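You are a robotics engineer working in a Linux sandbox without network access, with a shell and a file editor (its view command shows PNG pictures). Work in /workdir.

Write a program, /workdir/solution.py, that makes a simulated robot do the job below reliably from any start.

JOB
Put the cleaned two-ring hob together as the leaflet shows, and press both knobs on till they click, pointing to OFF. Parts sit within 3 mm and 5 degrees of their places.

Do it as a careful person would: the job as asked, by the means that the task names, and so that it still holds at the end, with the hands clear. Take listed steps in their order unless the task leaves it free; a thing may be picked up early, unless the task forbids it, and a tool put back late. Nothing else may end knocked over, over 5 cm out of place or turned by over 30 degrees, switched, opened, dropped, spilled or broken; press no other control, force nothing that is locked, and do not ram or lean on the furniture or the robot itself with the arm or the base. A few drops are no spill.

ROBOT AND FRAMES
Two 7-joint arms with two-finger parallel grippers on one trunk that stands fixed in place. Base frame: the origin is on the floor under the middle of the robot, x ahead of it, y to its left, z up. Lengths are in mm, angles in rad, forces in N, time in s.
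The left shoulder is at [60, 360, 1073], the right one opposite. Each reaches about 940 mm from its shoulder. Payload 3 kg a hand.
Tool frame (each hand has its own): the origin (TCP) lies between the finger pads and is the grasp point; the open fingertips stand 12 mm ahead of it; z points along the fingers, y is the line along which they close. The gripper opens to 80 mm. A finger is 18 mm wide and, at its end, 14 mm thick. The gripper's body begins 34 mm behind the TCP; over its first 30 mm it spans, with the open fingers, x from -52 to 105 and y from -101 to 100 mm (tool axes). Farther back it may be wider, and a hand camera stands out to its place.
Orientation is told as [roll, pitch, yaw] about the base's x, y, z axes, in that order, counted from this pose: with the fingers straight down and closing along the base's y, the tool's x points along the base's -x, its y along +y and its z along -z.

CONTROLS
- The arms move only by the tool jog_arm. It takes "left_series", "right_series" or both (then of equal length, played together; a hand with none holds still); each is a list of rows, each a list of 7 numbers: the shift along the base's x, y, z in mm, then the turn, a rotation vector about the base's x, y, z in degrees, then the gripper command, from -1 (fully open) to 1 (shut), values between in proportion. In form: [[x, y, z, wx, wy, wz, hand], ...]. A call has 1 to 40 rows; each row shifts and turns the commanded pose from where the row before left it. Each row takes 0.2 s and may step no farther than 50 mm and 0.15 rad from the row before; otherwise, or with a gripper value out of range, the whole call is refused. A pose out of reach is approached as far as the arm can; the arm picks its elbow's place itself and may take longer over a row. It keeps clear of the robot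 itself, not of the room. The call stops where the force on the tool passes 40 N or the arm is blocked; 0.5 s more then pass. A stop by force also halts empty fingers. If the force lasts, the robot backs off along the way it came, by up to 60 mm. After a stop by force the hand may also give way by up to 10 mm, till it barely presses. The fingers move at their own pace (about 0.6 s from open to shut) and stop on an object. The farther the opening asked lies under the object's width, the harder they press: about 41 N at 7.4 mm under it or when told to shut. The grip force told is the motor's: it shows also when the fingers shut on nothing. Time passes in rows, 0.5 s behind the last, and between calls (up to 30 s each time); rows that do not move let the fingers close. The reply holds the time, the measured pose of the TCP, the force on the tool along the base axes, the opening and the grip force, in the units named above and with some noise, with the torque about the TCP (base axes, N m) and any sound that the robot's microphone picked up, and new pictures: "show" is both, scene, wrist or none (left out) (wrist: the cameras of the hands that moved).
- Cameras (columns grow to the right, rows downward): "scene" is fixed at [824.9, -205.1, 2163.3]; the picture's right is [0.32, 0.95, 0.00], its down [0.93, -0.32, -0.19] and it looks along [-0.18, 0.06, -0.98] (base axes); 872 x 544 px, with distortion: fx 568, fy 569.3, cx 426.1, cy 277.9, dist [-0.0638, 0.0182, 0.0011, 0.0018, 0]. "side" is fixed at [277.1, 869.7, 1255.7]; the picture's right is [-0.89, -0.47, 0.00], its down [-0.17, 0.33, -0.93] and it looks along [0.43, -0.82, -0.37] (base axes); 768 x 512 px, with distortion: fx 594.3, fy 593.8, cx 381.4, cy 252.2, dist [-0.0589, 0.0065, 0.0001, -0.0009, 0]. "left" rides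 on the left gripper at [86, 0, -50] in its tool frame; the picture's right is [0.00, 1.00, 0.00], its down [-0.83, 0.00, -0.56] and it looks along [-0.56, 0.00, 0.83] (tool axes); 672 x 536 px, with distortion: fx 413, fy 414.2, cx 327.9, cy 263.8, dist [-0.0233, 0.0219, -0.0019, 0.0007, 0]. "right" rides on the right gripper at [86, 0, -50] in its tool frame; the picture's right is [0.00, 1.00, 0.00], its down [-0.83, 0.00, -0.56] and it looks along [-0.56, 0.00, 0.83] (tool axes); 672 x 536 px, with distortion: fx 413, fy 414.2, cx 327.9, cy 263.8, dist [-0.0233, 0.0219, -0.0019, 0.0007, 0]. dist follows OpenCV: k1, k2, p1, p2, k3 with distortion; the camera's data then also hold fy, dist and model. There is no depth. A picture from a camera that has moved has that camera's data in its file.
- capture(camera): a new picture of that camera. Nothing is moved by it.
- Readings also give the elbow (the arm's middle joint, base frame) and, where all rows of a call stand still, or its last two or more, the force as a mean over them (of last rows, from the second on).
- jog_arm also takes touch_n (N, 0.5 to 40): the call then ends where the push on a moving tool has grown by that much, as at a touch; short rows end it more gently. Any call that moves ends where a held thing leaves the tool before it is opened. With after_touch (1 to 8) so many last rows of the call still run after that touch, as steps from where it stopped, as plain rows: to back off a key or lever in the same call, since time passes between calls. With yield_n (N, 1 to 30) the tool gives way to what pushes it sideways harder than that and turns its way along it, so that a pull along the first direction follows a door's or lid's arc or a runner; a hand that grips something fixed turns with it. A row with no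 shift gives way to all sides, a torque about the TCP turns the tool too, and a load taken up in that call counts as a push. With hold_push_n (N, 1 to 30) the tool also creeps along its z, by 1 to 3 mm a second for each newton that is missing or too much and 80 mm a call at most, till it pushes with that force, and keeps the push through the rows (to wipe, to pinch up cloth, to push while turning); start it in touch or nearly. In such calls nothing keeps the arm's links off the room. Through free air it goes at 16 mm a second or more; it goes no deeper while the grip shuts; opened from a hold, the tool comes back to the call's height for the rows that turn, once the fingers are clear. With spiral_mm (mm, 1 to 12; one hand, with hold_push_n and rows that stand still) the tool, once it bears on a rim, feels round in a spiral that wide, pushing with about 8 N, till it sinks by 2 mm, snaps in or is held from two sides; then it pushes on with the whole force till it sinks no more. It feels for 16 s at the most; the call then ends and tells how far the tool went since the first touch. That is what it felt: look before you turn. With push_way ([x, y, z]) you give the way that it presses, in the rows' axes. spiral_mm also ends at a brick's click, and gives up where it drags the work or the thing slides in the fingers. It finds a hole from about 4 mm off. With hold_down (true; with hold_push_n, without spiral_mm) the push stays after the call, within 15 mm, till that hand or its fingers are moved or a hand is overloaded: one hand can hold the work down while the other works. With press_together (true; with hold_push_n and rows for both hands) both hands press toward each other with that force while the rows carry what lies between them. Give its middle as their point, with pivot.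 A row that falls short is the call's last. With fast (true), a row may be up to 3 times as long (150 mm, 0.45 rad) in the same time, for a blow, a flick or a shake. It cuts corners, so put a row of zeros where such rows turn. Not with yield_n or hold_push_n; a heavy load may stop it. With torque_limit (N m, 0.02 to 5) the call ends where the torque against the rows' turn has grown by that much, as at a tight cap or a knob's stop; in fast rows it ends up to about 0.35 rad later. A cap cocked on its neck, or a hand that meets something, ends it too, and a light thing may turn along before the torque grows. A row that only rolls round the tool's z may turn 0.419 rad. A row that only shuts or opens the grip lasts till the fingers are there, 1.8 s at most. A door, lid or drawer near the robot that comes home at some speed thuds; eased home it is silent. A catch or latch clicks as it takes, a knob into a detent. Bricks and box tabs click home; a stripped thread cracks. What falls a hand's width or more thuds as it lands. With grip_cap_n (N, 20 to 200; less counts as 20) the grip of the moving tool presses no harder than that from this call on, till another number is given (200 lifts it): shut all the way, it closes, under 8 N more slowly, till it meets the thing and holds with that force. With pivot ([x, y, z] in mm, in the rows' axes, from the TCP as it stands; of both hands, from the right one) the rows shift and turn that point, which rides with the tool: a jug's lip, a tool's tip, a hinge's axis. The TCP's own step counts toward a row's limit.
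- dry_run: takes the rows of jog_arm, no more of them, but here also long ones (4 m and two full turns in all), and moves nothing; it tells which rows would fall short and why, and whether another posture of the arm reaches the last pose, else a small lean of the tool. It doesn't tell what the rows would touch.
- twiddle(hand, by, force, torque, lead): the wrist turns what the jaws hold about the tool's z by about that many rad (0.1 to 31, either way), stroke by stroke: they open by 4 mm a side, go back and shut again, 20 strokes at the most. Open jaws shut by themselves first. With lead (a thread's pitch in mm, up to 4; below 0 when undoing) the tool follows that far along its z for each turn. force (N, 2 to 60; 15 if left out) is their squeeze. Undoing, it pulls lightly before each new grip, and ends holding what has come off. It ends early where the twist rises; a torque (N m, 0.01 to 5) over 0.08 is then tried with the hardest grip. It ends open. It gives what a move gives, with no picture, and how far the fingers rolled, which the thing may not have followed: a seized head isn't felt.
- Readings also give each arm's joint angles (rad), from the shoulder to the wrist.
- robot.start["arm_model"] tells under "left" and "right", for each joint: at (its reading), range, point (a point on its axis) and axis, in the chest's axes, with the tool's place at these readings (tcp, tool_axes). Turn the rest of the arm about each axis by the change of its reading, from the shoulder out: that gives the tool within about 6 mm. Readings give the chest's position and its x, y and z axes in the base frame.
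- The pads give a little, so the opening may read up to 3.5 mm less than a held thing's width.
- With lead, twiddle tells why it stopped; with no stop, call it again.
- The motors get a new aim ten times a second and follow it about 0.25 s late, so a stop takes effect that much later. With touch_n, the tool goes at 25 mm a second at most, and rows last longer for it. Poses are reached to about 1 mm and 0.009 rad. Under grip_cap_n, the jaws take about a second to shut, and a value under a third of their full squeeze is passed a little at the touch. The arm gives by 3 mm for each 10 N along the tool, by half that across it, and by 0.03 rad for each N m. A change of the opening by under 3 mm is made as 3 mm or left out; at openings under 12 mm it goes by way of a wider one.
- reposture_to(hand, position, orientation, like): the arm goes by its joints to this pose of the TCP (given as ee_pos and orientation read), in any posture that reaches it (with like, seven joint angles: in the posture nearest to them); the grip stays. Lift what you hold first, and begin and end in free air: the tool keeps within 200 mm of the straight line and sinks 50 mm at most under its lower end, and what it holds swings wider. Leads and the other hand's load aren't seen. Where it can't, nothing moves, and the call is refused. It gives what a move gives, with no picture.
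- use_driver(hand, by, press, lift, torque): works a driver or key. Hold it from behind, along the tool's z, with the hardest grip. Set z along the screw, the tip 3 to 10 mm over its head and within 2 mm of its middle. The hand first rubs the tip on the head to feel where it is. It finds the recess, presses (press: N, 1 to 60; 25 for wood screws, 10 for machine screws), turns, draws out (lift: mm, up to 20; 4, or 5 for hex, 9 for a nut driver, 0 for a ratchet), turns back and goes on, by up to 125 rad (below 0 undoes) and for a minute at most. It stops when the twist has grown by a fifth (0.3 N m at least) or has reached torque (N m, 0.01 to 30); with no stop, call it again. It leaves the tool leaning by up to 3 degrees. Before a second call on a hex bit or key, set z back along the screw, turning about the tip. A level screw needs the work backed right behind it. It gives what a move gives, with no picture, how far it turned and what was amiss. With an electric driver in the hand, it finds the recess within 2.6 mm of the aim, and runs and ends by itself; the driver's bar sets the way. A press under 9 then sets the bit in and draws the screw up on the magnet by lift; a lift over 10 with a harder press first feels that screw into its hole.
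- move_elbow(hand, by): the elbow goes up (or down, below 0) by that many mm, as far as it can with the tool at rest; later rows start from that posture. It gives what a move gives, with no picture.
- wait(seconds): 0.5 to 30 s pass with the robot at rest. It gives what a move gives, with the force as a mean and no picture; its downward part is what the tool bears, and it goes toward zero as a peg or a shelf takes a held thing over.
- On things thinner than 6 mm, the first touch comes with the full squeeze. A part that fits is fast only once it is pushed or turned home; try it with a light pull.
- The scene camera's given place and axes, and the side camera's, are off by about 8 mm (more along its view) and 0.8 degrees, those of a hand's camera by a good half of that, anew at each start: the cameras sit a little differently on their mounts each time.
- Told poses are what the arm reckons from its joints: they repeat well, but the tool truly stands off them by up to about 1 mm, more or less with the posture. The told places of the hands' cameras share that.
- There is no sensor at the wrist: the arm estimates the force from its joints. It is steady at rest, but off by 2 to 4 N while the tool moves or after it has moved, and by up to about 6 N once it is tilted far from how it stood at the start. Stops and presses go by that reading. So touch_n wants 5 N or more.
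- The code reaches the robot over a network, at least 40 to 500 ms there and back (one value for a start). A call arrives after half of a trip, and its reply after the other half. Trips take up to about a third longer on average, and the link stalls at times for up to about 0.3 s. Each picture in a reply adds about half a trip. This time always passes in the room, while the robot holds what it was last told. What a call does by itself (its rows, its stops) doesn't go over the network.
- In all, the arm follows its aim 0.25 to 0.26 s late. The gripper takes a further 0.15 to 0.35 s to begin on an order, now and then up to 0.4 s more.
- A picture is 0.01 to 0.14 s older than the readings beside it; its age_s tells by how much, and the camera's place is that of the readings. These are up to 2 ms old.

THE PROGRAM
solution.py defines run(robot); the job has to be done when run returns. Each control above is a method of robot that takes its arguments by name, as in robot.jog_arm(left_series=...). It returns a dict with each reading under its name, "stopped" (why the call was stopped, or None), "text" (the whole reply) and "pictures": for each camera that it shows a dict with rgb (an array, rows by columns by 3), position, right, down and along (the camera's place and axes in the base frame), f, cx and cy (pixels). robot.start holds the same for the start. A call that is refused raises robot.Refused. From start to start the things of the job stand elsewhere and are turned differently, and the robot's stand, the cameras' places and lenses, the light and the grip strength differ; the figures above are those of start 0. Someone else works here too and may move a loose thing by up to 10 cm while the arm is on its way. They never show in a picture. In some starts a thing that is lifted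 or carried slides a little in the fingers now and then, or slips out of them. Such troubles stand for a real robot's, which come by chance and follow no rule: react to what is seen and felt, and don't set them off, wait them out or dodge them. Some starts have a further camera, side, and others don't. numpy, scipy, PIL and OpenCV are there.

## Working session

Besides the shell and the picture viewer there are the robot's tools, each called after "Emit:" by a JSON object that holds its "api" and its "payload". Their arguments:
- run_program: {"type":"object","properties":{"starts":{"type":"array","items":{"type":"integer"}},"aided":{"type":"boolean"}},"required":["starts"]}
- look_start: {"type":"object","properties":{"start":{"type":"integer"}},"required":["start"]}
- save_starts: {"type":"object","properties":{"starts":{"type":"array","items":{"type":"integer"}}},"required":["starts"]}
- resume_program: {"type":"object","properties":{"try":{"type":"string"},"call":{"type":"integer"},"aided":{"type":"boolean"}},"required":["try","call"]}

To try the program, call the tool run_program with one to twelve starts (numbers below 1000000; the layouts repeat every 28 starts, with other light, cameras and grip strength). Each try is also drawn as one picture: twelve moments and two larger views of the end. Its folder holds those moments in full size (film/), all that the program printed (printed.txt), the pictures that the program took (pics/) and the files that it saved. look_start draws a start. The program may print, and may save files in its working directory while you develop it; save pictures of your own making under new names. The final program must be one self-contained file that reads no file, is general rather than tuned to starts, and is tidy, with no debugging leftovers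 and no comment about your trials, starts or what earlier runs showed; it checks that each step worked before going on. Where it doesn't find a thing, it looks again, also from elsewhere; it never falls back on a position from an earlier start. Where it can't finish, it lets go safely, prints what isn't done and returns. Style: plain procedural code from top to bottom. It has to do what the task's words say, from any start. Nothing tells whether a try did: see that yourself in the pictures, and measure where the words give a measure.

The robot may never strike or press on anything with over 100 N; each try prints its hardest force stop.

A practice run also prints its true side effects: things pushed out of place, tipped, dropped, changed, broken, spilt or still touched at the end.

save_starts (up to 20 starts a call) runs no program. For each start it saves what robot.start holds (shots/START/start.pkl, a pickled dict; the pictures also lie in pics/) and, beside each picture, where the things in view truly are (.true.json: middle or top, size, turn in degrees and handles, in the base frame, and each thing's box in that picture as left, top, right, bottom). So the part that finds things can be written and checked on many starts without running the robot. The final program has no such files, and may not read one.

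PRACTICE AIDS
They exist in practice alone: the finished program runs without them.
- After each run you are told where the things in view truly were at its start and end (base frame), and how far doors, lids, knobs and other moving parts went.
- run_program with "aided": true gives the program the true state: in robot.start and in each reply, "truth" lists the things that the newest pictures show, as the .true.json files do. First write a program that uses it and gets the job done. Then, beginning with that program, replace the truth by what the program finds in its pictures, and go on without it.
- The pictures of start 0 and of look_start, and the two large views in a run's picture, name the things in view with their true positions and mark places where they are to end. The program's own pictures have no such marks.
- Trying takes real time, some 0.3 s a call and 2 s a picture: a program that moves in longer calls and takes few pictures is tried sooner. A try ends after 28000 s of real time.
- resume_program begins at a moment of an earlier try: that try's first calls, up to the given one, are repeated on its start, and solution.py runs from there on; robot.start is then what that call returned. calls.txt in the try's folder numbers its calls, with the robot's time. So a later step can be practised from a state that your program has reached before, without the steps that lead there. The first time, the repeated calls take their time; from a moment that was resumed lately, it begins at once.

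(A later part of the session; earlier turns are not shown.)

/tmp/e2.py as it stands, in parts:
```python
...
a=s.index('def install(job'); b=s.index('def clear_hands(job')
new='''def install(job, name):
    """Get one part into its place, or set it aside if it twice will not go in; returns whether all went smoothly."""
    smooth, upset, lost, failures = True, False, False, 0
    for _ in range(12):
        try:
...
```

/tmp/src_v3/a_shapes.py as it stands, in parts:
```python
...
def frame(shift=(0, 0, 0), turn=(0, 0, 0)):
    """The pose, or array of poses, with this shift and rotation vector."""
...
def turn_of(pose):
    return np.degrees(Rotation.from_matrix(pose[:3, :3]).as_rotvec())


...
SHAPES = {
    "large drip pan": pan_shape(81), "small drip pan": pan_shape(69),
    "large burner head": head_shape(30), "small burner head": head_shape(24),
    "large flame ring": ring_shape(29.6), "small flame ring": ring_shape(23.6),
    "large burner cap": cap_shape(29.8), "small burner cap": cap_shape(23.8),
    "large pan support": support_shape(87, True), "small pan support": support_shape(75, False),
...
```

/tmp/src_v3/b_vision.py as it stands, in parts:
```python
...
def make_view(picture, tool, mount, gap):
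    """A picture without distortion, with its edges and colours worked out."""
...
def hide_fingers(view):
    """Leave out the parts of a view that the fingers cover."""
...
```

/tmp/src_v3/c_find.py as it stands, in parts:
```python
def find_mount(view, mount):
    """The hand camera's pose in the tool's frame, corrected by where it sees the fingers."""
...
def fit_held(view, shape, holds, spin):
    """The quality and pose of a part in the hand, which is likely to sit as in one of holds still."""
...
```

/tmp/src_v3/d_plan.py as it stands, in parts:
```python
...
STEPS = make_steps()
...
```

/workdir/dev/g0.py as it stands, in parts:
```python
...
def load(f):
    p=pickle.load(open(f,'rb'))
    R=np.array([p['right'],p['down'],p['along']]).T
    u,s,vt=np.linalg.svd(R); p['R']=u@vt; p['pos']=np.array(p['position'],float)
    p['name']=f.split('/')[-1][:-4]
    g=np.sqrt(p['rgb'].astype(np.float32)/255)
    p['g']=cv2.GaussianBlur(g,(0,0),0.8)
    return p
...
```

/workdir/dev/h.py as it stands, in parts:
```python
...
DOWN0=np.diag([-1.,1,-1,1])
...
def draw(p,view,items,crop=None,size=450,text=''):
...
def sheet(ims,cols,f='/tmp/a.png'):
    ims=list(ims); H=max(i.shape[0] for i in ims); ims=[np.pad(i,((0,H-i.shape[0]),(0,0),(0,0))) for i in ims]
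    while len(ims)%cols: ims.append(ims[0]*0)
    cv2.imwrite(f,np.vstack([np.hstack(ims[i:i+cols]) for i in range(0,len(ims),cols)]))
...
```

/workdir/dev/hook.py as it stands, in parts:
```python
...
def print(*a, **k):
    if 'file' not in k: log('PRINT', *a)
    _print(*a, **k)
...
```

Emit:
{"api": "run_program", "payload": {"starts": [1146,1147,1148,1150,1151,90210,271828,314159,500008,731556]}}

```text
start 1146: the program ran to its end; ended at 753 s after 308 calls; force stops 0; side effects: none; picture: runs/044_start1146/film.png
truly, at the start (base frame, mm): large drip pan middle [851.0, 305.0, 832.0], turned -90.0 degrees; large burner head middle [549.0, -758.0, 833.0], turned -39.0 degrees; large flame ring middle [691.0, 455.0, 832.0], turned -90.0 degrees; large burner cap middle [784.0, 487.0, 830.0], turned -127.0 degrees; large pan support middle [654.0, 300.0, 861.0], turned -90.0 degrees; small drip pan middle [856.0, -477.0, 832.0], turned 84.0 degrees; small burner head middle [597.0, 447.0, 836.0], turned -50.0 degrees; small flame ring middle [792.0, -771.0, 829.0], turned 133.0 degrees; small burner cap middle [647.0, -758.0, 827.0], turned 173.0 degrees; small pan support middle [636.0, -461.0, 856.0], turned -91.0 degrees; wok ring middle [850.0, -630.0, 835.0], turned -1.0 degrees; two-ring hob knob middle [885.0, 436.0, 837.0], turned -99.0 degrees; two-ring hob knob middle [674.0, -583.0, 837.0], turned 4.0 degrees; leaflet middle [898.0, -80.0, 1090.0], turned -90.0 degrees; two-ring hob middle [701.0, -90.0, 875.0], turned -90.0 degrees; drying mat middle [740.0, -548.0, 821.0], turned -91.0 degrees
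truly, at the end (base frame, mm): large drip pan middle [729.0, 50.0, 907.0], turned -150.0 degrees; large burner head middle [724.0, 50.0, 917.0], turned -89.0 degrees; large flame ring middle [730.0, 50.0, 931.0], turned -45.0 degrees; large burner cap middle [730.0, 50.0, 942.0], turned -126.0 degrees; large pan support middle [730.0, 50.0, 936.0], turned 0.0 degrees; small drip pan middle [729.0, -215.0, 907.0], turned 128.0 degrees; small burner head middle [725.0, -215.0, 917.0], turned -90.0 degrees; small flame ring middle [730.0, -215.0, 931.0], turned 163.0 degrees; small burner cap middle [729.0, -215.0, 942.0], turned 173.0 degrees; small pan support middle [730.0, -215.0, 931.0], turned -180.0 degrees; wok ring middle [729.0, 49.0, 976.0], turned 74.0 degrees; two-ring hob knob middle [601.0, -40.0, 915.0], turned -90.0 degrees; two-ring hob knob middle [601.0, -120.0, 915.0], turned -90.0 degrees; drying mat middle [750.0, 370.0, 821.0], turned -90.0 degrees; drying mat middle [741.0, -547.0, 821.0], turned -91.0 degrees
truly, parts that move: top left dish cupboard drawer slides from 0 (shut) to 308 (open) mm: 0 at the start, 0 to 0 on the way, 0 at the end; top right dish cupboard drawer slides from 0 (shut) to 308 (open) mm: 0 at the start, 0 to 0 on the way, 0 at the end; right dish cupboard door turns from 0 (shut) to 108 (open) degrees: 0 at the start, 0 to 0 on the way, 0 at the end; left dish cupboard door turns from 0 (shut) to 108 (open) degrees: 0 at the start, 0 to 0 on the way, 0 at the end
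The hob is put together.

start 1147: the program ran to its end; ended at 652 s after 316 calls; force stops 0; side effects: none; picture: runs/044_start1147/film.png
truly, at the start (base frame, mm): large drip pan middle [845.0, 309.0, 832.0], turned -88.0 degrees; large burner head middle [698.0, -765.0, 833.0], turned 66.0 degrees; large flame ring middle [738.0, 471.0, 832.0], turned 108.0 degrees; large burner cap middle [893.0, 510.0, 830.0], turned -162.0 degrees; large pan support middle [648.0, 298.0, 861.0], turned -88.0 degrees; small drip pan middle [860.0, -444.0, 832.0], turned 88.0 degrees; small burner head middle [628.0, 507.0, 836.0], turned -54.0 degrees; small flame ring middle [743.0, -612.0, 832.0], turned 13.0 degrees; small burner cap middle [609.0, -600.0, 830.0], turned -88.0 degrees; small pan support middle [644.0, -450.0, 856.0], turned -90.0 degrees; wok ring middle [861.0, -615.0, 835.0], turned 0.0 degrees; two-ring hob knob middle [876.0, 431.0, 837.0], turned -27.0 degrees; two-ring hob knob middle [677.0, -632.0, 837.0], turned 107.0 degrees; two-ring hob middle [701.0, -90.0, 875.0], turned -90.0 degrees; leaflet middle [898.0, -80.0, 1090.0], turned -90.0 degrees; drying mat middle [742.0, 371.0, 821.0], turned -88.0 degrees
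truly, at the end (base frame, mm): large drip pan middle [730.0, 49.0, 907.0], turned -147.0 degrees; large burner head middle [724.0, 50.0, 917.0], turned -91.0 degrees; large flame ring middle [729.0, 49.0, 931.0], turned 93.0 degrees; large burner cap middle [729.0, 49.0, 942.0], turned -177.0 degrees; large pan support middle [729.0, 50.0, 936.0], turned -90.0 degrees; small drip pan middle [730.0, -215.0, 907.0], turned 129.0 degrees; small burner head middle [725.0, -215.0, 917.0], turned -90.0 degrees; small flame ring middle [730.0, -215.0, 931.0], turned 14.0 degrees; small burner cap middle [729.0, -215.0, 942.0], turned -58.0 degrees; small pan support middle [729.0, -215.0, 931.0], turned -90.0 degrees; wok ring middle [730.0, 49.0, 976.0], turned 45.0 degrees; two-ring hob knob middle [601.0, -40.0, 915.0], turned -90.0 degrees; two-ring hob knob middle [601.0, -120.0, 915.0], turned -90.0 degrees; drying mat middle [742.0, 371.0, 821.0], turned -88.0 degrees; drying mat middle [750.0, -535.0, 821.0], turned -90.0 degrees
truly, parts that move: top left dish cupboard drawer slides from 0 (shut) to 308 (open) mm: 0 at the start, 0 to 0 on the way, 0 at the end; top right dish cupboard drawer slides from 0 (shut) to 308 (open) mm: 0 at the start, 0 to 0 on the way, 0 at the end; left dish cupboard door turns from 0 (shut) to 108 (open) degrees: 0 at the start, 0 to 0 on the way, 0 at the end
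The hob is put together.

start 1148: the program ran to its end; ended at 825 s after 358 calls; force stops 0; side effects: none; picture: runs/044_start1148/film.png
truly, at the start (base frame, mm): large drip pan middle [841.0, 253.0, 832.0], turned -93.0 degrees; large burner head middle [573.0, -645.0, 836.0], turned -103.0 degrees; large flame ring middle [689.0, 411.0, 832.0], turned -93.0 degrees; large burner cap middle [784.0, 406.0, 830.0], turned -93.0 degrees; large pan support middle [644.0, 258.0, 861.0], turned -93.0 degrees; small drip pan middle [831.0, -505.0, 832.0], turned -90.0 degrees; small burner head middle [602.0, 453.0, 836.0], turned 177.0 degrees; small flame ring middle [684.0, -842.0, 829.0], turned -112.0 degrees; small burner cap middle [692.0, -675.0, 830.0], turned 140.0 degrees; small pan support middle [644.0, -500.0, 856.0], turned -90.0 degrees; wok ring middle [877.0, -696.0, 835.0], turned 154.0 degrees; two-ring hob knob middle [868.0, 391.0, 837.0], turned -38.0 degrees; two-ring hob knob middle [594.0, -792.0, 834.0], turned 91.0 degrees; drying mat middle [743.0, 323.0, 821.0], turned -93.0 degrees; two-ring hob middle [701.0, -140.0, 875.0], turned -90.0 degrees
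truly, at the end (base frame, mm): large drip pan middle [729.0, 0.0, 907.0], turned -107.0 degrees; large burner head middle [724.0, -1.0, 917.0], turned -89.0 degrees; large flame ring middle [729.0, 0.0, 931.0], turned -153.0 degrees; large burner cap middle [730.0, -1.0, 942.0], turned -93.0 degrees; large pan support middle [729.0, -1.0, 936.0], turned 180.0 degrees; small drip pan middle [730.0, -265.0, 907.0], turned -45.0 degrees; small burner head middle [725.0, -265.0, 917.0], turned -90.0 degrees; small flame ring middle [730.0, -265.0, 931.0], turned -112.0 degrees; small burner cap middle [729.0, -265.0, 942.0], turned 144.0 degrees; small pan support middle [730.0, -265.0, 931.0], turned -90.0 degrees; wok ring middle [729.0, 1.0, 976.0], turned 154.0 degrees; two-ring hob knob middle [601.0, -90.0, 915.0], turned -90.0 degrees; two-ring hob knob middle [601.0, -170.0, 915.0], turned -90.0 degrees; drying mat middle [743.0, 323.0, 821.0], turned -93.0 degrees; drying mat middle [751.0, -585.0, 821.0], turned -90.0 degrees; two-ring hob middle [701.0, -140.0, 875.0], turned -90.0 degrees
truly, parts that move: top left dish cupboard drawer slides from 0 (shut) to 308 (open) mm: 0 at the start, 0 to 0 on the way, 0 at the end; top right dish cupboard drawer slides from 0 (shut) to 308 (open) mm: 0 at the start, 0 to 0 on the way, 0 at the end; right dish cupboard door turns from 0 (shut) to 108 (open) degrees: 0 at the start, 0 to 0 on the way, 0 at the end
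small burner cap: the small burner cap has slipped out of the hand
left knob: the left knob has slipped out of the hand
The hob is put together.

start 1150: the program ran to its end; ended at 788 s after 329 calls; force stops 0; side effects: none; picture: runs/044_start1150/film.png
truly, at the start (base frame, mm): large drip pan middle [851.0, 305.0, 832.0], turned -90.0 degrees; large burner head middle [597.0, -598.0, 836.0], turned -50.0 degrees; large flame ring middle [691.0, 455.0, 832.0], turned -90.0 degrees; large burner cap middle [789.0, 500.0, 830.0], turned -172.0 degrees; large pan support middle [654.0, 300.0, 861.0], turned -90.0 degrees; small drip pan middle [831.0, -455.0, 832.0], turned -90.0 degrees; small burner head middle [585.0, 471.0, 836.0], turned -49.0 degrees; small flame ring middle [691.0, -580.0, 832.0], turned -90.0 degrees; small burner cap middle [726.0, -655.0, 830.0], turned -90.0 degrees; small pan support middle [644.0, -450.0, 856.0], turned -90.0 degrees; wok ring middle [873.0, -624.0, 835.0], turned 53.0 degrees; two-ring hob knob middle [901.0, 492.0, 837.0], turned -72.0 degrees; two-ring hob knob middle [608.0, -741.0, 834.0], turned 84.0 degrees; two-ring hob middle [701.0, -90.0, 875.0], turned -90.0 degrees; leaflet middle [898.0, -80.0, 1090.0], turned -90.0 degrees; drying mat middle [750.0, 370.0, 821.0], turned -90.0 degrees
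truly, at the end (base frame, mm): large drip pan middle [730.0, 49.0, 907.0], turned -149.0 degrees; large burner head middle [725.0, 50.0, 917.0], turned -90.0 degrees; large flame ring middle [729.0, 49.0, 931.0], turned -60.0 degrees; large burner cap middle [730.0, 50.0, 942.0], turned -172.0 degrees; large pan support middle [730.0, 50.0, 936.0], turned -90.0 degrees; small drip pan middle [729.0, -214.0, 907.0], turned -45.0 degrees; small burner head middle [725.0, -215.0, 917.0], turned -89.0 degrees; small flame ring middle [729.0, -217.0, 931.0], turned -44.0 degrees; small burner cap middle [729.0, -216.0, 942.0], turned -90.0 degrees; small pan support middle [729.0, -216.0, 931.0], turned -90.0 degrees; wok ring middle [729.0, 50.0, 976.0], turned 53.0 degrees; two-ring hob knob middle [601.0, -40.0, 915.0], turned -90.0 degrees; two-ring hob knob middle [601.0, -120.0, 915.0], turned -91.0 degrees; drying mat middle [750.0, 370.0, 821.0], turned -90.0 degrees; drying mat middle [750.0, -535.0, 821.0], turned -90.0 degrees
truly, parts that move: top left dish cupboard drawer slides from 0 (shut) to 308 (open) mm: 0 at the start, 0 to 0 on the way, 0 at the end; top right dish cupboard drawer slides from 0 (shut) to 308 (open) mm: 0 at the start, 0 to 0 on the way, 0 at the end; left dish cupboard door turns from 0 (shut) to 108 (open) degrees: 0 at the start, 0 to 0 on the way, 0 at the end
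The hob is put together.

start 1151: the program ran to its end; ended at 727 s after 307 calls; force stops 0; side effects: none; picture: runs/044_start1151/film.png
truly, at the start (base frame, mm): large drip pan middle [851.0, 255.0, 832.0], turned -90.0 degrees; large burner head middle [573.0, -679.0, 836.0], turned -13.0 degrees; large flame ring middle [701.0, 437.0, 832.0], turned -30.0 degrees; large burner cap middle [793.0, 397.0, 830.0], turned 8.0 degrees; large pan support middle [654.0, 250.0, 861.0], turned -90.0 degrees; small drip pan middle [825.0, -525.0, 832.0], turned -89.0 degrees; small burner head middle [566.0, 426.0, 836.0], turned 161.0 degrees; small flame ring middle [684.0, -712.0, 832.0], turned 79.0 degrees; small burner cap middle [603.0, -826.0, 827.0], turned -38.0 degrees; small pan support middle [638.0, -523.0, 856.0], turned -89.0 degrees; wok ring middle [825.0, -760.0, 835.0], turned 94.0 degrees; two-ring hob knob middle [866.0, 442.0, 837.0], turned -12.0 degrees; two-ring hob knob middle [715.0, -791.0, 836.0], turned -33.0 degrees; two-ring hob middle [701.0, -140.0, 875.0], turned -90.0 degrees; leaflet middle [898.0, -130.0, 1090.0], turned -90.0 degrees
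truly, at the end (base frame, mm): large drip pan middle [729.0, 1.0, 907.0], turned -148.0 degrees; large burner head middle [724.0, 1.0, 917.0], turned -89.0 degrees; large flame ring middle [729.0, 1.0, 931.0], turned -30.0 degrees; large burner cap middle [729.0, 1.0, 942.0], turned 8.0 degrees; large pan support middle [729.0, 0.0, 936.0], turned 180.0 degrees; small drip pan middle [730.0, -265.0, 907.0], turned -44.0 degrees; small burner head middle [724.0, -264.0, 917.0], turned -90.0 degrees; small flame ring middle [730.0, -265.0, 931.0], turned 79.0 degrees; small burner cap middle [730.0, -265.0, 942.0], turned -38.0 degrees; small pan support middle [730.0, -265.0, 931.0], turned -90.0 degrees; wok ring middle [729.0, 1.0, 976.0], turned 110.0 degrees; two-ring hob knob middle [601.0, -90.0, 915.0], turned -90.0 degrees; two-ring hob knob middle [601.0, -170.0, 915.0], turned -90.0 degrees; drying mat middle [751.0, 319.0, 821.0], turned -90.0 degrees; drying mat middle [746.0, -606.0, 821.0], turned -89.0 degrees; two-ring hob middle [701.0, -140.0, 875.0], turned -90.0 degrees
truly, parts that move: top right dish cupboard drawer slides from 0 (shut) to 308 (open) mm: 0 at the start, 0 to 0 on the way, 0 at the end; top left dish cupboard drawer slides from 0 (shut) to 308 (open) mm: 0 at the start, 0 to 0 on the way, 0 at the end; right dish cupboard door turns from 0 (shut) to 108 (open) degrees: 0 at the start, 0 to 0 on the way, 0 at the end
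The hob is put together.

start 90210: the program ran to its end; ended at 786 s after 340 calls; force stops 0; side effects: none; picture: runs/044_start90210/film.png
truly, at the start (base frame, mm): large drip pan middle [851.0, 305.0, 832.0], turned -90.0 degrees; large burner head middle [867.0, -751.0, 833.0], turned -16.0 degrees; large flame ring middle [691.0, 455.0, 832.0], turned -90.0 degrees; large burner cap middle [914.0, 485.0, 830.0], turned 101.0 degrees; large pan support middle [654.0, 300.0, 861.0], turned -90.0 degrees; small drip pan middle [831.0, -455.0, 832.0], turned -90.0 degrees; small burner head middle [578.0, 476.0, 836.0], turned -77.0 degrees; small flame ring middle [555.0, -588.0, 832.0], turned -2.0 degrees; small burner cap middle [728.0, -584.0, 830.0], turned 49.0 degrees; small pan support middle [644.0, -450.0, 856.0], turned -90.0 degrees; wok ring middle [861.0, -615.0, 835.0], turned 0.0 degrees; two-ring hob knob middle [794.0, 524.0, 837.0], turned -158.0 degrees; two-ring hob knob middle [704.0, -793.0, 834.0], turned 143.0 degrees; two-ring hob middle [701.0, -90.0, 875.0], turned -90.0 degrees; leaflet middle [898.0, -80.0, 1090.0], turned -90.0 degrees; drying mat middle [750.0, 370.0, 821.0], turned -90.0 degrees
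truly, at the end (base frame, mm): large drip pan middle [730.0, 49.0, 907.0], turned -121.0 degrees; large burner head middle [725.0, 50.0, 917.0], turned -90.0 degrees; large flame ring middle [730.0, 50.0, 931.0], turned -60.0 degrees; large burner cap middle [729.0, 50.0, 942.0], turned 71.0 degrees; large pan support middle [729.0, 50.0, 936.0], turned -90.0 degrees; small drip pan middle [729.0, -215.0, 907.0], turned -45.0 degrees; small burner head middle [725.0, -215.0, 917.0], turned -90.0 degrees; small flame ring middle [730.0, -215.0, 931.0], turned -2.0 degrees; small burner cap middle [729.0, -215.0, 942.0], turned 63.0 degrees; small pan support middle [731.0, -215.0, 931.0], turned 0.0 degrees; wok ring middle [730.0, 50.0, 976.0], turned 90.0 degrees; two-ring hob knob middle [601.0, -40.0, 915.0], turned -90.0 degrees; two-ring hob knob middle [601.0, -120.0, 915.0], turned -90.0 degrees; drying mat middle [750.0, 370.0, 821.0], turned -90.0 degrees; drying mat middle [750.0, -535.0, 821.0], turned -90.0 degrees
truly, parts that move: top left dish cupboard drawer slides from 0 (shut) to 308 (open) mm: 0 at the start, 0 to 0 on the way, 0 at the end; top right dish cupboard drawer slides from 0 (shut) to 308 (open) mm: 0 at the start, 0 to 0 on the way, 0 at the end; left dish cupboard door turns from 0 (shut) to 108 (open) degrees: 0 at the start, 0 to 0 on the way, 0 at the end; right dish cupboard door turns from 0 (shut) to 108 (open) degrees: 0 at the start, 0 to 0 on the way, 0 at the end
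The hob is put together.

start 271828: the program ran to its end; ended at 737 s after 312 calls; force stops 0; side effects: none; picture: runs/044_start271828/film.png
truly, at the start (base frame, mm): large drip pan middle [831.0, 280.0, 832.0], turned -179.0 degrees; large burner head middle [597.0, -598.0, 836.0], turned -50.0 degrees; large flame ring middle [685.0, 460.0, 832.0], turned -92.0 degrees; large burner cap middle [773.0, 510.0, 830.0], turned -46.0 degrees; large pan support middle [643.0, 306.0, 861.0], turned -92.0 degrees; small drip pan middle [831.0, -455.0, 832.0], turned -90.0 degrees; small burner head middle [607.0, 525.0, 836.0], turned -7.0 degrees; small flame ring middle [721.0, -580.0, 832.0], turned 91.0 degrees; small burner cap middle [718.0, -753.0, 827.0], turned 101.0 degrees; small pan support middle [644.0, -450.0, 856.0], turned -90.0 degrees; wok ring middle [842.0, -691.0, 835.0], turned -106.0 degrees; two-ring hob knob middle [776.0, 408.0, 837.0], turned -94.0 degrees; two-ring hob knob middle [853.0, -556.0, 837.0], turned 84.0 degrees; two-ring hob middle [701.0, -90.0, 875.0], turned -90.0 degrees; leaflet middle [898.0, -80.0, 1090.0], turned -90.0 degrees; drying mat middle [741.0, 373.0, 821.0], turned -92.0 degrees
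truly, at the end (base frame, mm): large drip pan middle [729.0, 50.0, 907.0], turned 135.0 degrees; large burner head middle [724.0, 50.0, 917.0], turned -90.0 degrees; large flame ring middle [730.0, 50.0, 931.0], turned -135.0 degrees; large burner cap middle [729.0, 50.0, 942.0], turned -47.0 degrees; large pan support middle [729.0, 50.0, 936.0], turned 180.0 degrees; small drip pan middle [729.0, -215.0, 907.0], turned -43.0 degrees; small burner head middle [724.0, -214.0, 917.0], turned -91.0 degrees; small flame ring middle [730.0, -215.0, 931.0], turned 106.0 degrees; small burner cap middle [730.0, -215.0, 942.0], turned 101.0 degrees; small pan support middle [729.0, -215.0, 931.0], turned 180.0 degrees; wok ring middle [730.0, 51.0, 976.0], turned -91.0 degrees; two-ring hob knob middle [601.0, -40.0, 915.0], turned -90.0 degrees; two-ring hob knob middle [601.0, -120.0, 915.0], turned -90.0 degrees; drying mat middle [741.0, 373.0, 821.0], turned -92.0 degrees; drying mat middle [750.0, -535.0, 821.0], turned -90.0 degrees
truly, parts that move: top left dish cupboard drawer slides from 0 (shut) to 308 (open) mm: 0 at the start, 0 to 0 on the way, 0 at the end; top right dish cupboard drawer slides from 0 (shut) to 308 (open) mm: 0 at the start, 0 to 0 on the way, 0 at the end; left dish cupboard door turns from 0 (shut) to 108 (open) degrees: 0 at the start, 0 to 0 on the way, 0 at the end
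The hob is put together.

start 314159: the program ran to its end; ended at 683 s after 318 calls; force stops 0; side effects: none; picture: runs/044_start314159/film.png
truly, at the start (base frame, mm): large drip pan middle [845.0, 309.0, 832.0], turned -88.0 degrees; large burner head middle [698.0, -765.0, 833.0], turned 66.0 degrees; large flame ring middle [738.0, 471.0, 832.0], turned 108.0 degrees; large burner cap middle [893.0, 510.0, 830.0], turned -162.0 degrees; large pan support middle [648.0, 298.0, 861.0], turned -88.0 degrees; small drip pan middle [860.0, -444.0, 832.0], turned 88.0 degrees; small burner head middle [628.0, 507.0, 836.0], turned -54.0 degrees; small flame ring middle [743.0, -612.0, 832.0], turned 13.0 degrees; small burner cap middle [609.0, -600.0, 830.0], turned -88.0 degrees; small pan support middle [644.0, -450.0, 856.0], turned -90.0 degrees; wok ring middle [861.0, -615.0, 835.0], turned 0.0 degrees; two-ring hob knob middle [876.0, 431.0, 837.0], turned -27.0 degrees; two-ring hob knob middle [677.0, -632.0, 837.0], turned 107.0 degrees; leaflet middle [898.0, -80.0, 1090.0], turned -90.0 degrees; two-ring hob middle [701.0, -90.0, 875.0], turned -90.0 degrees; drying mat middle [742.0, 371.0, 821.0], turned -88.0 degrees
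truly, at the end (base frame, mm): large drip pan middle [729.0, 50.0, 907.0], turned -132.0 degrees; large burner head middle [724.0, 50.0, 917.0], turned -91.0 degrees; large flame ring middle [729.0, 50.0, 931.0], turned 79.0 degrees; large burner cap middle [728.0, 50.0, 942.0], turned -177.0 degrees; large pan support middle [729.0, 50.0, 936.0], turned 0.0 degrees; small drip pan middle [730.0, -215.0, 907.0], turned 132.0 degrees; small burner head middle [724.0, -215.0, 917.0], turned -93.0 degrees; small flame ring middle [729.0, -215.0, 931.0], turned 14.0 degrees; small burner cap middle [729.0, -215.0, 942.0], turned -56.0 degrees; small pan support middle [729.0, -216.0, 931.0], turned 180.0 degrees; wok ring middle [729.0, 50.0, 976.0], turned 90.0 degrees; two-ring hob knob middle [601.0, -40.0, 915.0], turned -90.0 degrees; two-ring hob knob middle [601.0, -120.0, 915.0], turned -90.0 degrees; drying mat middle [742.0, 371.0, 821.0], turned -88.0 degrees; drying mat middle [750.0, -535.0, 821.0], turned -90.0 degrees
truly, parts that move: top left dish cupboard drawer slides from 0 (shut) to 308 (open) mm: 0 at the start, 0 to 0 on the way, 0 at the end; top right dish cupboard drawer slides from 0 (shut) to 308 (open) mm: 0 at the start, 0 to 0 on the way, 0 at the end; left dish cupboard door turns from 0 (shut) to 108 (open) degrees: 0 at the start, 0 to 0 on the way, 0 at the end
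right knob: the right knob did not click
The hob is put together.

start 500008: the program ran to its end; ended at 694 s after 307 calls; force stops 0; side effects: none; picture: runs/044_start500008/film.png
truly, at the start (base frame, mm): large drip pan middle [851.0, 305.0, 832.0], turned -90.0 degrees; large burner head middle [654.0, -660.0, 836.0], turned -110.0 degrees; large flame ring middle [695.0, 508.0, 832.0], turned -156.0 degrees; large burner cap middle [846.0, 500.0, 830.0], turned 89.0 degrees; large pan support middle [654.0, 300.0, 861.0], turned -90.0 degrees; small drip pan middle [831.0, -455.0, 832.0], turned -90.0 degrees; small burner head middle [597.0, 447.0, 836.0], turned -50.0 degrees; small flame ring middle [729.0, -573.0, 832.0], turned -60.0 degrees; small burner cap middle [660.0, -778.0, 827.0], turned 58.0 degrees; small pan support middle [644.0, -450.0, 856.0], turned -90.0 degrees; wok ring middle [869.0, -620.0, 835.0], turned -83.0 degrees; two-ring hob knob middle [917.0, 428.0, 837.0], turned -74.0 degrees; two-ring hob knob middle [737.0, -771.0, 834.0], turned -96.0 degrees; two-ring hob middle [701.0, -90.0, 875.0], turned -90.0 degrees; leaflet middle [898.0, -80.0, 1090.0], turned -90.0 degrees
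truly, at the end (base frame, mm): large drip pan middle [729.0, 50.0, 907.0], turned -150.0 degrees; large burner head middle [724.0, 50.0, 917.0], turned -90.0 degrees; large flame ring middle [729.0, 50.0, 931.0], turned -156.0 degrees; large burner cap middle [729.0, 50.0, 942.0], turned 89.0 degrees; large pan support middle [730.0, 50.0, 936.0], turned -90.0 degrees; small drip pan middle [729.0, -215.0, 907.0], turned -45.0 degrees; small burner head middle [725.0, -215.0, 917.0], turned -90.0 degrees; small flame ring middle [729.0, -215.0, 931.0], turned -45.0 degrees; small burner cap middle [729.0, -216.0, 942.0], turned 58.0 degrees; small pan support middle [729.0, -215.0, 931.0], turned 0.0 degrees; wok ring middle [730.0, 51.0, 976.0], turned -83.0 degrees; two-ring hob knob middle [601.0, -40.0, 915.0], turned -90.0 degrees; two-ring hob knob middle [601.0, -120.0, 915.0], turned -90.0 degrees; drying mat middle [751.0, 370.0, 821.0], turned -90.0 degrees; drying mat middle [750.0, -535.0, 821.0], turned -90.0 degrees
truly, parts that move: top left dish cupboard drawer slides from 0 (shut) to 308 (open) mm: 0 at the start, 0 to 0 on the way, 0 at the end; top right dish cupboard drawer slides from 0 (shut) to 308 (open) mm: 0 at the start, 0 to 0 on the way, 0 at the end; left dish cupboard door turns from 0 (shut) to 108 (open) degrees: 0 at the start, 0 to 0 on the way, 0 at the end; right dish cupboard door turns from 0 (shut) to 108 (open) degrees: 0 at the start, 0 to 0 on the way, 0 at the end
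The hob is put together.

start 731556: the program ran to its end; ended at 735 s after 322 calls; force stops 0; side effects: none; picture: runs/044_start731556/film.png
truly, at the start (base frame, mm): large drip pan middle [841.0, 253.0, 832.0], turned -93.0 degrees; large burner head middle [573.0, -645.0, 836.0], turned -103.0 degrees; large flame ring middle [689.0, 411.0, 832.0], turned -93.0 degrees; large burner cap middle [784.0, 406.0, 830.0], turned -93.0 degrees; large pan support middle [644.0, 258.0, 861.0], turned -93.0 degrees; small drip pan middle [831.0, -505.0, 832.0], turned -90.0 degrees; small burner head middle [602.0, 453.0, 836.0], turned 177.0 degrees; small flame ring middle [684.0, -842.0, 829.0], turned -112.0 degrees; small burner cap middle [692.0, -675.0, 830.0], turned 140.0 degrees; small pan support middle [644.0, -500.0, 856.0], turned -90.0 degrees; wok ring middle [877.0, -696.0, 835.0], turned 154.0 degrees; two-ring hob knob middle [868.0, 391.0, 837.0], turned -38.0 degrees; two-ring hob knob middle [594.0, -792.0, 834.0], turned 91.0 degrees; two-ring hob middle [701.0, -140.0, 875.0], turned -90.0 degrees; leaflet middle [898.0, -130.0, 1090.0], turned -90.0 degrees; drying mat middle [743.0, 323.0, 821.0], turned -93.0 degrees
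truly, at the end (base frame, mm): large drip pan middle [730.0, 0.0, 907.0], turned -91.0 degrees; large burner head middle [723.0, 0.0, 917.0], turned -90.0 degrees; large flame ring middle [729.0, 0.0, 931.0], turned -63.0 degrees; large burner cap middle [730.0, -1.0, 942.0], turned -96.0 degrees; large pan support middle [729.0, -1.0, 936.0], turned 180.0 degrees; small drip pan middle [728.0, -265.0, 907.0], turned -45.0 degrees; small burner head middle [724.0, -265.0, 917.0], turned -90.0 degrees; small burner cap middle [729.0, -265.0, 942.0], turned 170.0 degrees; small pan support middle [729.0, -265.0, 931.0], turned 0.0 degrees; wok ring middle [729.0, 0.0, 976.0], turned 166.0 degrees; two-ring hob knob middle [601.0, -90.0, 915.0], turned -90.0 degrees; two-ring hob knob middle [601.0, -170.0, 915.0], turned -90.0 degrees; drying mat middle [743.0, 323.0, 821.0], turned -93.0 degrees; drying mat middle [751.0, -585.0, 821.0], turned -90.0 degrees; two-ring hob middle [701.0, -140.0, 875.0], turned -90.0 degrees
truly, parts that move: top left dish cupboard drawer slides from 0 (shut) to 308 (open) mm: 0 at the start, 0 to 0 on the way, 0 at the end; top right dish cupboard drawer slides from 0 (shut) to 308 (open) mm: 0 at the start, 0 to 0 on the way, 0 at the end; right dish cupboard door turns from 0 (shut) to 108 (open) degrees: 0 at the start, 0 to 0 on the way, 0 at the end
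The hob is put together.
```

```bash
cd /workdir && rm -f /tmp/a.png && python3 - <<'EOF'
import cv2,numpy as np,glob,os
d='runs/044_start314159/pics/'
fs=sorted(glob.glob(d+'*.png'))[-20:-4]
ims=[]
for f in fs:
    im=cv2.imread(f); im=(255*(im/255.)**.7).astype(np.uint8); im=cv2.resize(im,(448,357)); cv2.putText(im,os.path.basename(f),(4,16),0,.55,(0,255,255),1); ims.append(im)
cv2.imwrite('/tmp/a.png',np.vstack([np.hstack(ims[i:i+4]) for i in range(0,16,4)]))
EOF
tail -62 runs/044_start314159/calls.txt | tr '\n' ';'; echo; cmp solution.py runs/044_start314159/solution.py && cmp solution.py keep/clean_v3.py && echo same
```

```text
257 532.1 s jog_arm;258 533.7 s jog_arm;259 534.7 s jog_arm;260 538.4 s jog_arm;261 544.0 s jog_arm;262 544.1 s capture;263 545.6 s jog_arm;264 548.4 s jog_arm;265 549.9 s jog_arm;266 551.3 s jog_arm;267 551.3 s capture;268 554.7 s jog_arm;269 554.8 s capture;270 556.0 s jog_arm;271 558.6 s jog_arm;272 562.2 s jog_arm;273 564.5 s jog_arm;274 566.1 s jog_arm;275 567.1 s jog_arm;276 569.3 s jog_arm;277 569.3 s capture;278 575.9 s jog_arm;279 575.9 s capture;280 577.4 s jog_arm;281 580.2 s jog_arm;282 581.7 s jog_arm;283 583.1 s jog_arm;284 583.1 s capture;285 590.0 s jog_arm;286 590.0 s capture;287 591.4 s jog_arm;288 592.6 s jog_arm;289 594.1 s jog_arm;290 611.2 s jog_arm;291 628.0 s jog_arm;292 629.3 s jog_arm;293 629.4 s capture;294 631.6 s jog_arm;295 631.7 s capture;296 632.9 s jog_arm;297 635.6 s jog_arm;298 639.1 s jog_arm;299 641.5 s jog_arm;300 643.1 s jog_arm;301 643.9 s jog_arm;302 646.1 s jog_arm;303 646.1 s capture;304 648.4 s jog_arm;305 648.4 s capture;306 651.1 s jog_arm;307 651.2 s capture;308 656.4 s jog_arm;309 656.5 s capture;310 660.0 s jog_arm;311 660.0 s capture;312 663.6 s jog_arm;313 663.7 s capture;314 674.7 s jog_arm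;315 674.8 s capture;316 678.0 s jog_arm;317 678.1 s capture;318 682.7 s jog_arm;
same
```

View /tmp/a.png

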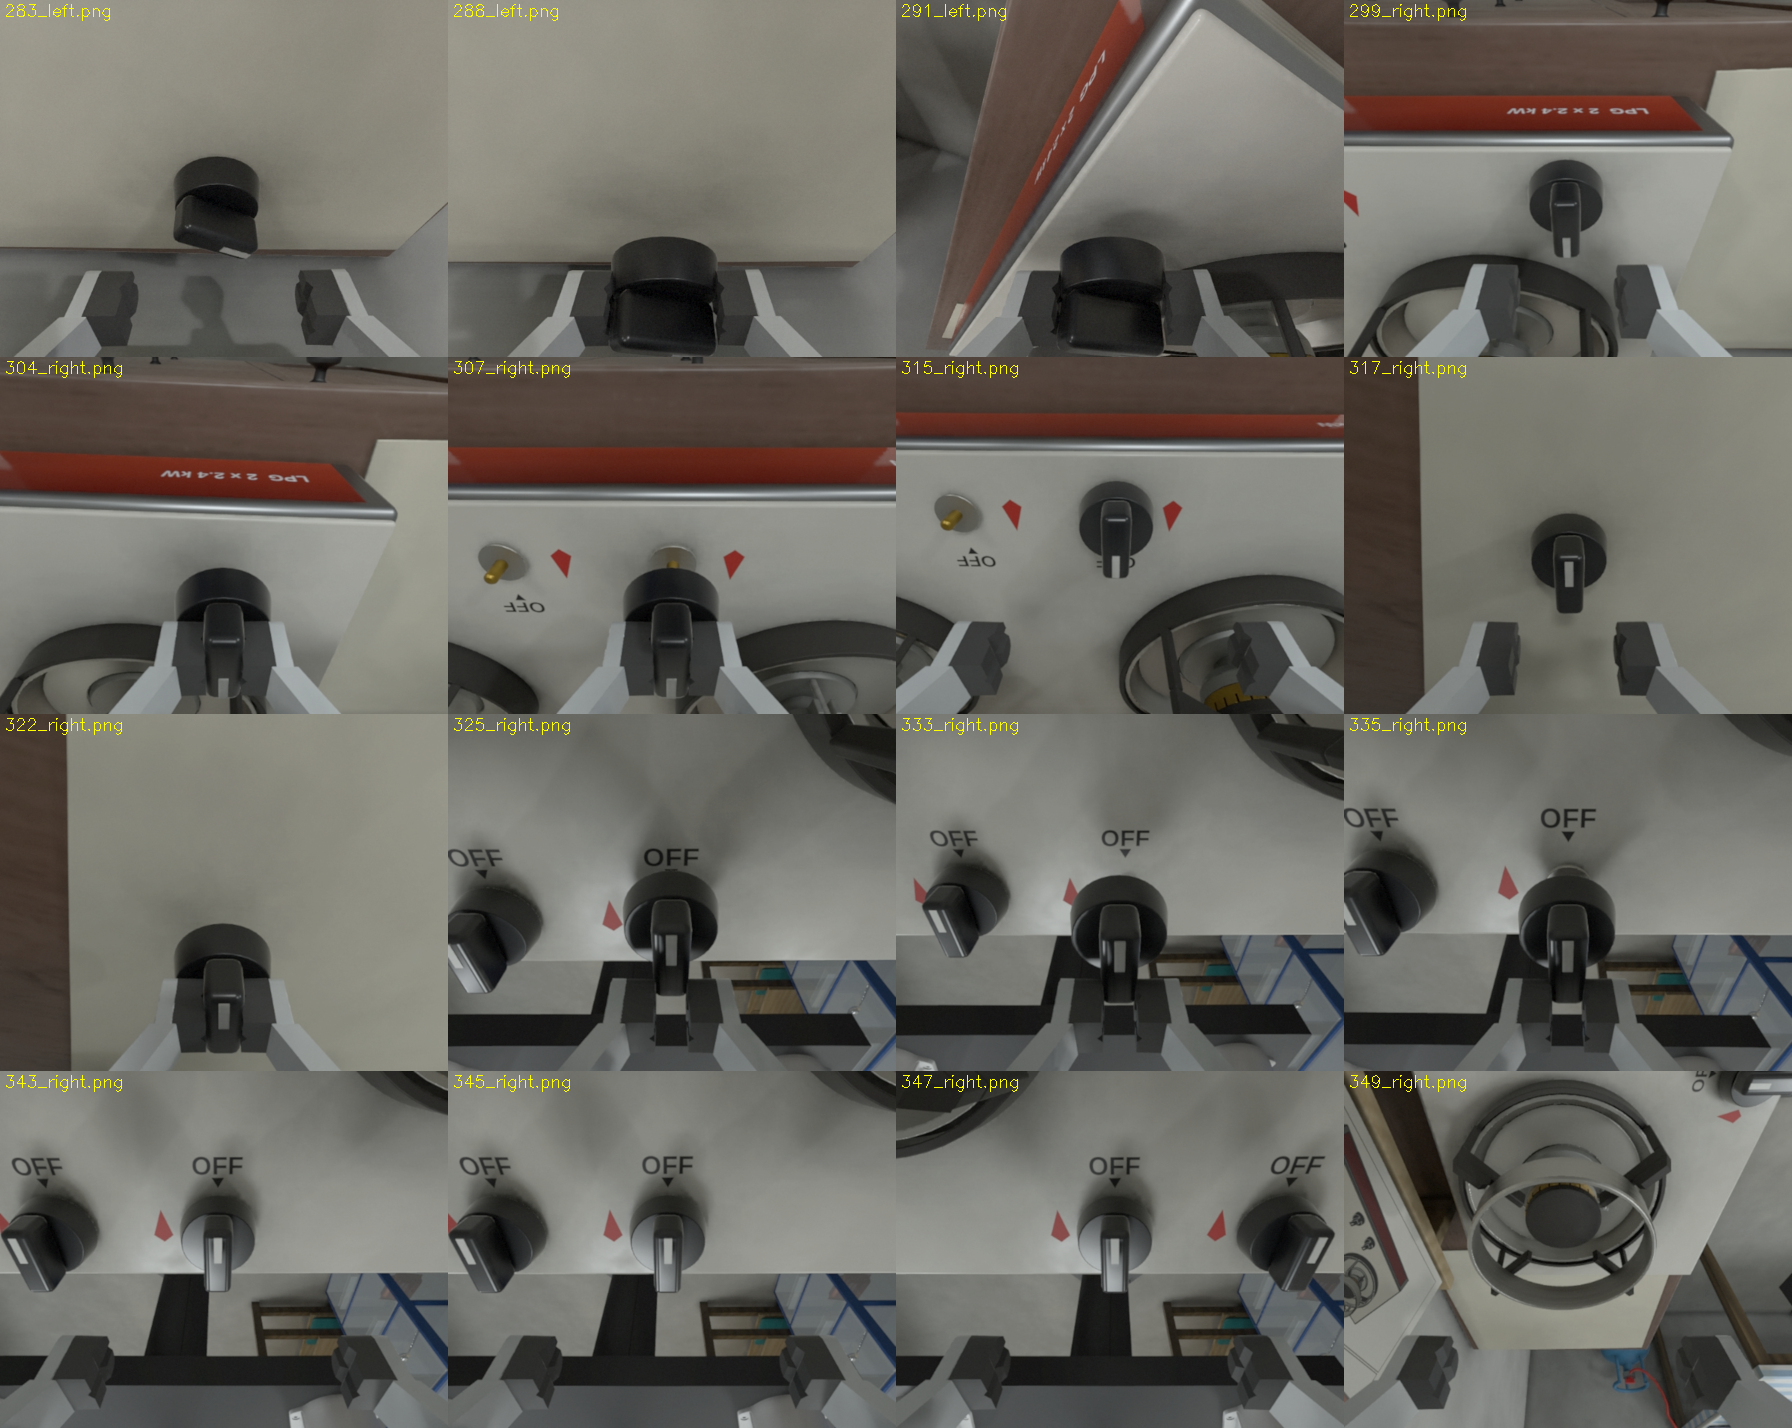

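```bash
cd /workdir && export OMP_NUM_THREADS=1 && cat runs/044_start314159/pics/325_right.json | head -c 900; echo; cat > dev/t_hold.py <<'EOF'
exec(open('/workdir/dev/h.py').read())
import json
def pic(run,name,gap):
    j=json.load(open(f'/workdir/runs/{run}/pics/{name}.json')); p=dict(j); p['rgb']=cv2.imread(f'/workdir/runs/{run}/pics/{name}.png')[:,:,::-1].copy()
    if 'f' not in p: p['f']=p['fx']
    C=np.eye(4); u,s,vt=np.linalg.svd(np.array([p['right'],p['down'],p['along']]).T); C[:3,:3]=u@vt; C[:3,3]=p['position']
    M=DOWN0@frame([86,0,-50],[-26.82,-26.82,87.1]); tool=C@inv(M)
    return p,tool,M,gap
def views(run,first,names,gap):
    p,tool,M,g=pic(run,first,80); mount=find_mount(make_view(p,tool,M,80),M)
    out=[]
    for n in names:
        p,tool,M,g=pic(run,n,gap); out.append((p,hide_fingers(make_view(p,tool,mount,gap))))
    return out
EOF
cat > /tmp/t1.py <<'EOF'
exec(open('/workdir/dev/t_hold.py').read())
V=views('044_start314159','343_right',['322_right','325_right','333_right','335_right'],10)
sh=SHAPES['right knob']; hold=STEPS['right knob']['grips'][0]['poses'][1]; print(hold)
ims=[]
s,pose=fit_held(V[0][1],sh,[hold],1); hold=inv(pose)@V[0][1]['tool']; print(s,inv(hold)[:3,3],turn_of(inv(hold)))
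ims.append(draw(V[0][0],V[0][1],[(sh,pose)],True,400,'%.2f'%s))
for p,v in V[1:]:
    for k in range(6):
        s,pose=fit_held(v,sh,[hold],1); ch=inv(v['tool'])@pose@hold; print('%.2f'%s,ch[:3,3],turn_of(ch))
    ims.append(draw(p,v,[(sh,pose)],True,400,'%.2f'%s))
sheet(ims,4)
EOF
rm -f /tmp/a.png; python3 /tmp/t1.py
```

```text
{"position": [686.7, -119.4, 1000.9], "right": [-0.0022, -1.0, 0.0008], "down": [-0.8315, 0.0022, 0.5556], "along": [-0.5556, 0.0005, -0.8315], "f": 413.0, "cx": 327.9, "cy": 263.8, "fy": 414.2, "dist": [-0.0233, 0.0219, -0.0019, 0.0007, 0], "model": "radial", "age_s": 0.03}
[[-1. -0.  0.  0.]
 [ 0. -1.  0.  0.]
 [ 0.  0.  1. 26.]
 [ 0.  0.  0.  1.]]
0.7776369696698692 [ -0.74  -0.15 -24.95] [   0.82   -0.32 -179.95]
0.21 [ -9.98  -0.11 -11.43] [ -1.48 -19.13  -0.75]
0.66 [-14.38   0.02 -12.39] [0.24 0.17 0.68]
0.66 [-14.21   0.02 -12.43] [0.05 0.29 0.74]
0.35 [ -9.25   0.38 -16.23] [ 1.93 -1.39  0.66]
0.43 [-12.18   0.17 -14.05] [0.79 4.82 1.16]
0.66 [-14.38   0.02 -12.39] [0.24 0.17 0.68]
0.47 [-11.76  -0.04 -13.22] [ 1.72  1.46 -1.24]
0.68 [-14.24   0.05  -9.88] [ 0.51 -0.9   0.18]
0.68 [-14.33   0.03  -9.76] [ 0.43 -0.95  0.15]
0.68 [-14.36   0.02  -9.73] [ 0.37 -0.94  0.11]
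0.66 [-14.77   0.01  -9.18] [ 0.59 -1.5   0.04]
0.67 [-14.37   0.02  -9.7 ] [ 0.46 -1.01  0.06]
0.44 [-13.31   0.23 -10.19] [ 4.01 -3.03  0.17]
0.69 [-14.31   0.06  -9.77] [ 0.34 -0.99  0.3 ]
0.46 [-11.21   0.19 -12.27] [ 2.16 -2.99 -0.38]
0.60 [-14.5    0.03  -9.98] [ 0.33 -2.18  0.14]
0.70 [-14.28   0.06  -9.81] [ 0.33 -0.97  0.31]
0.40 [ -9.6    0.28 -13.56] [ 0.26 -4.17  0.09]
```

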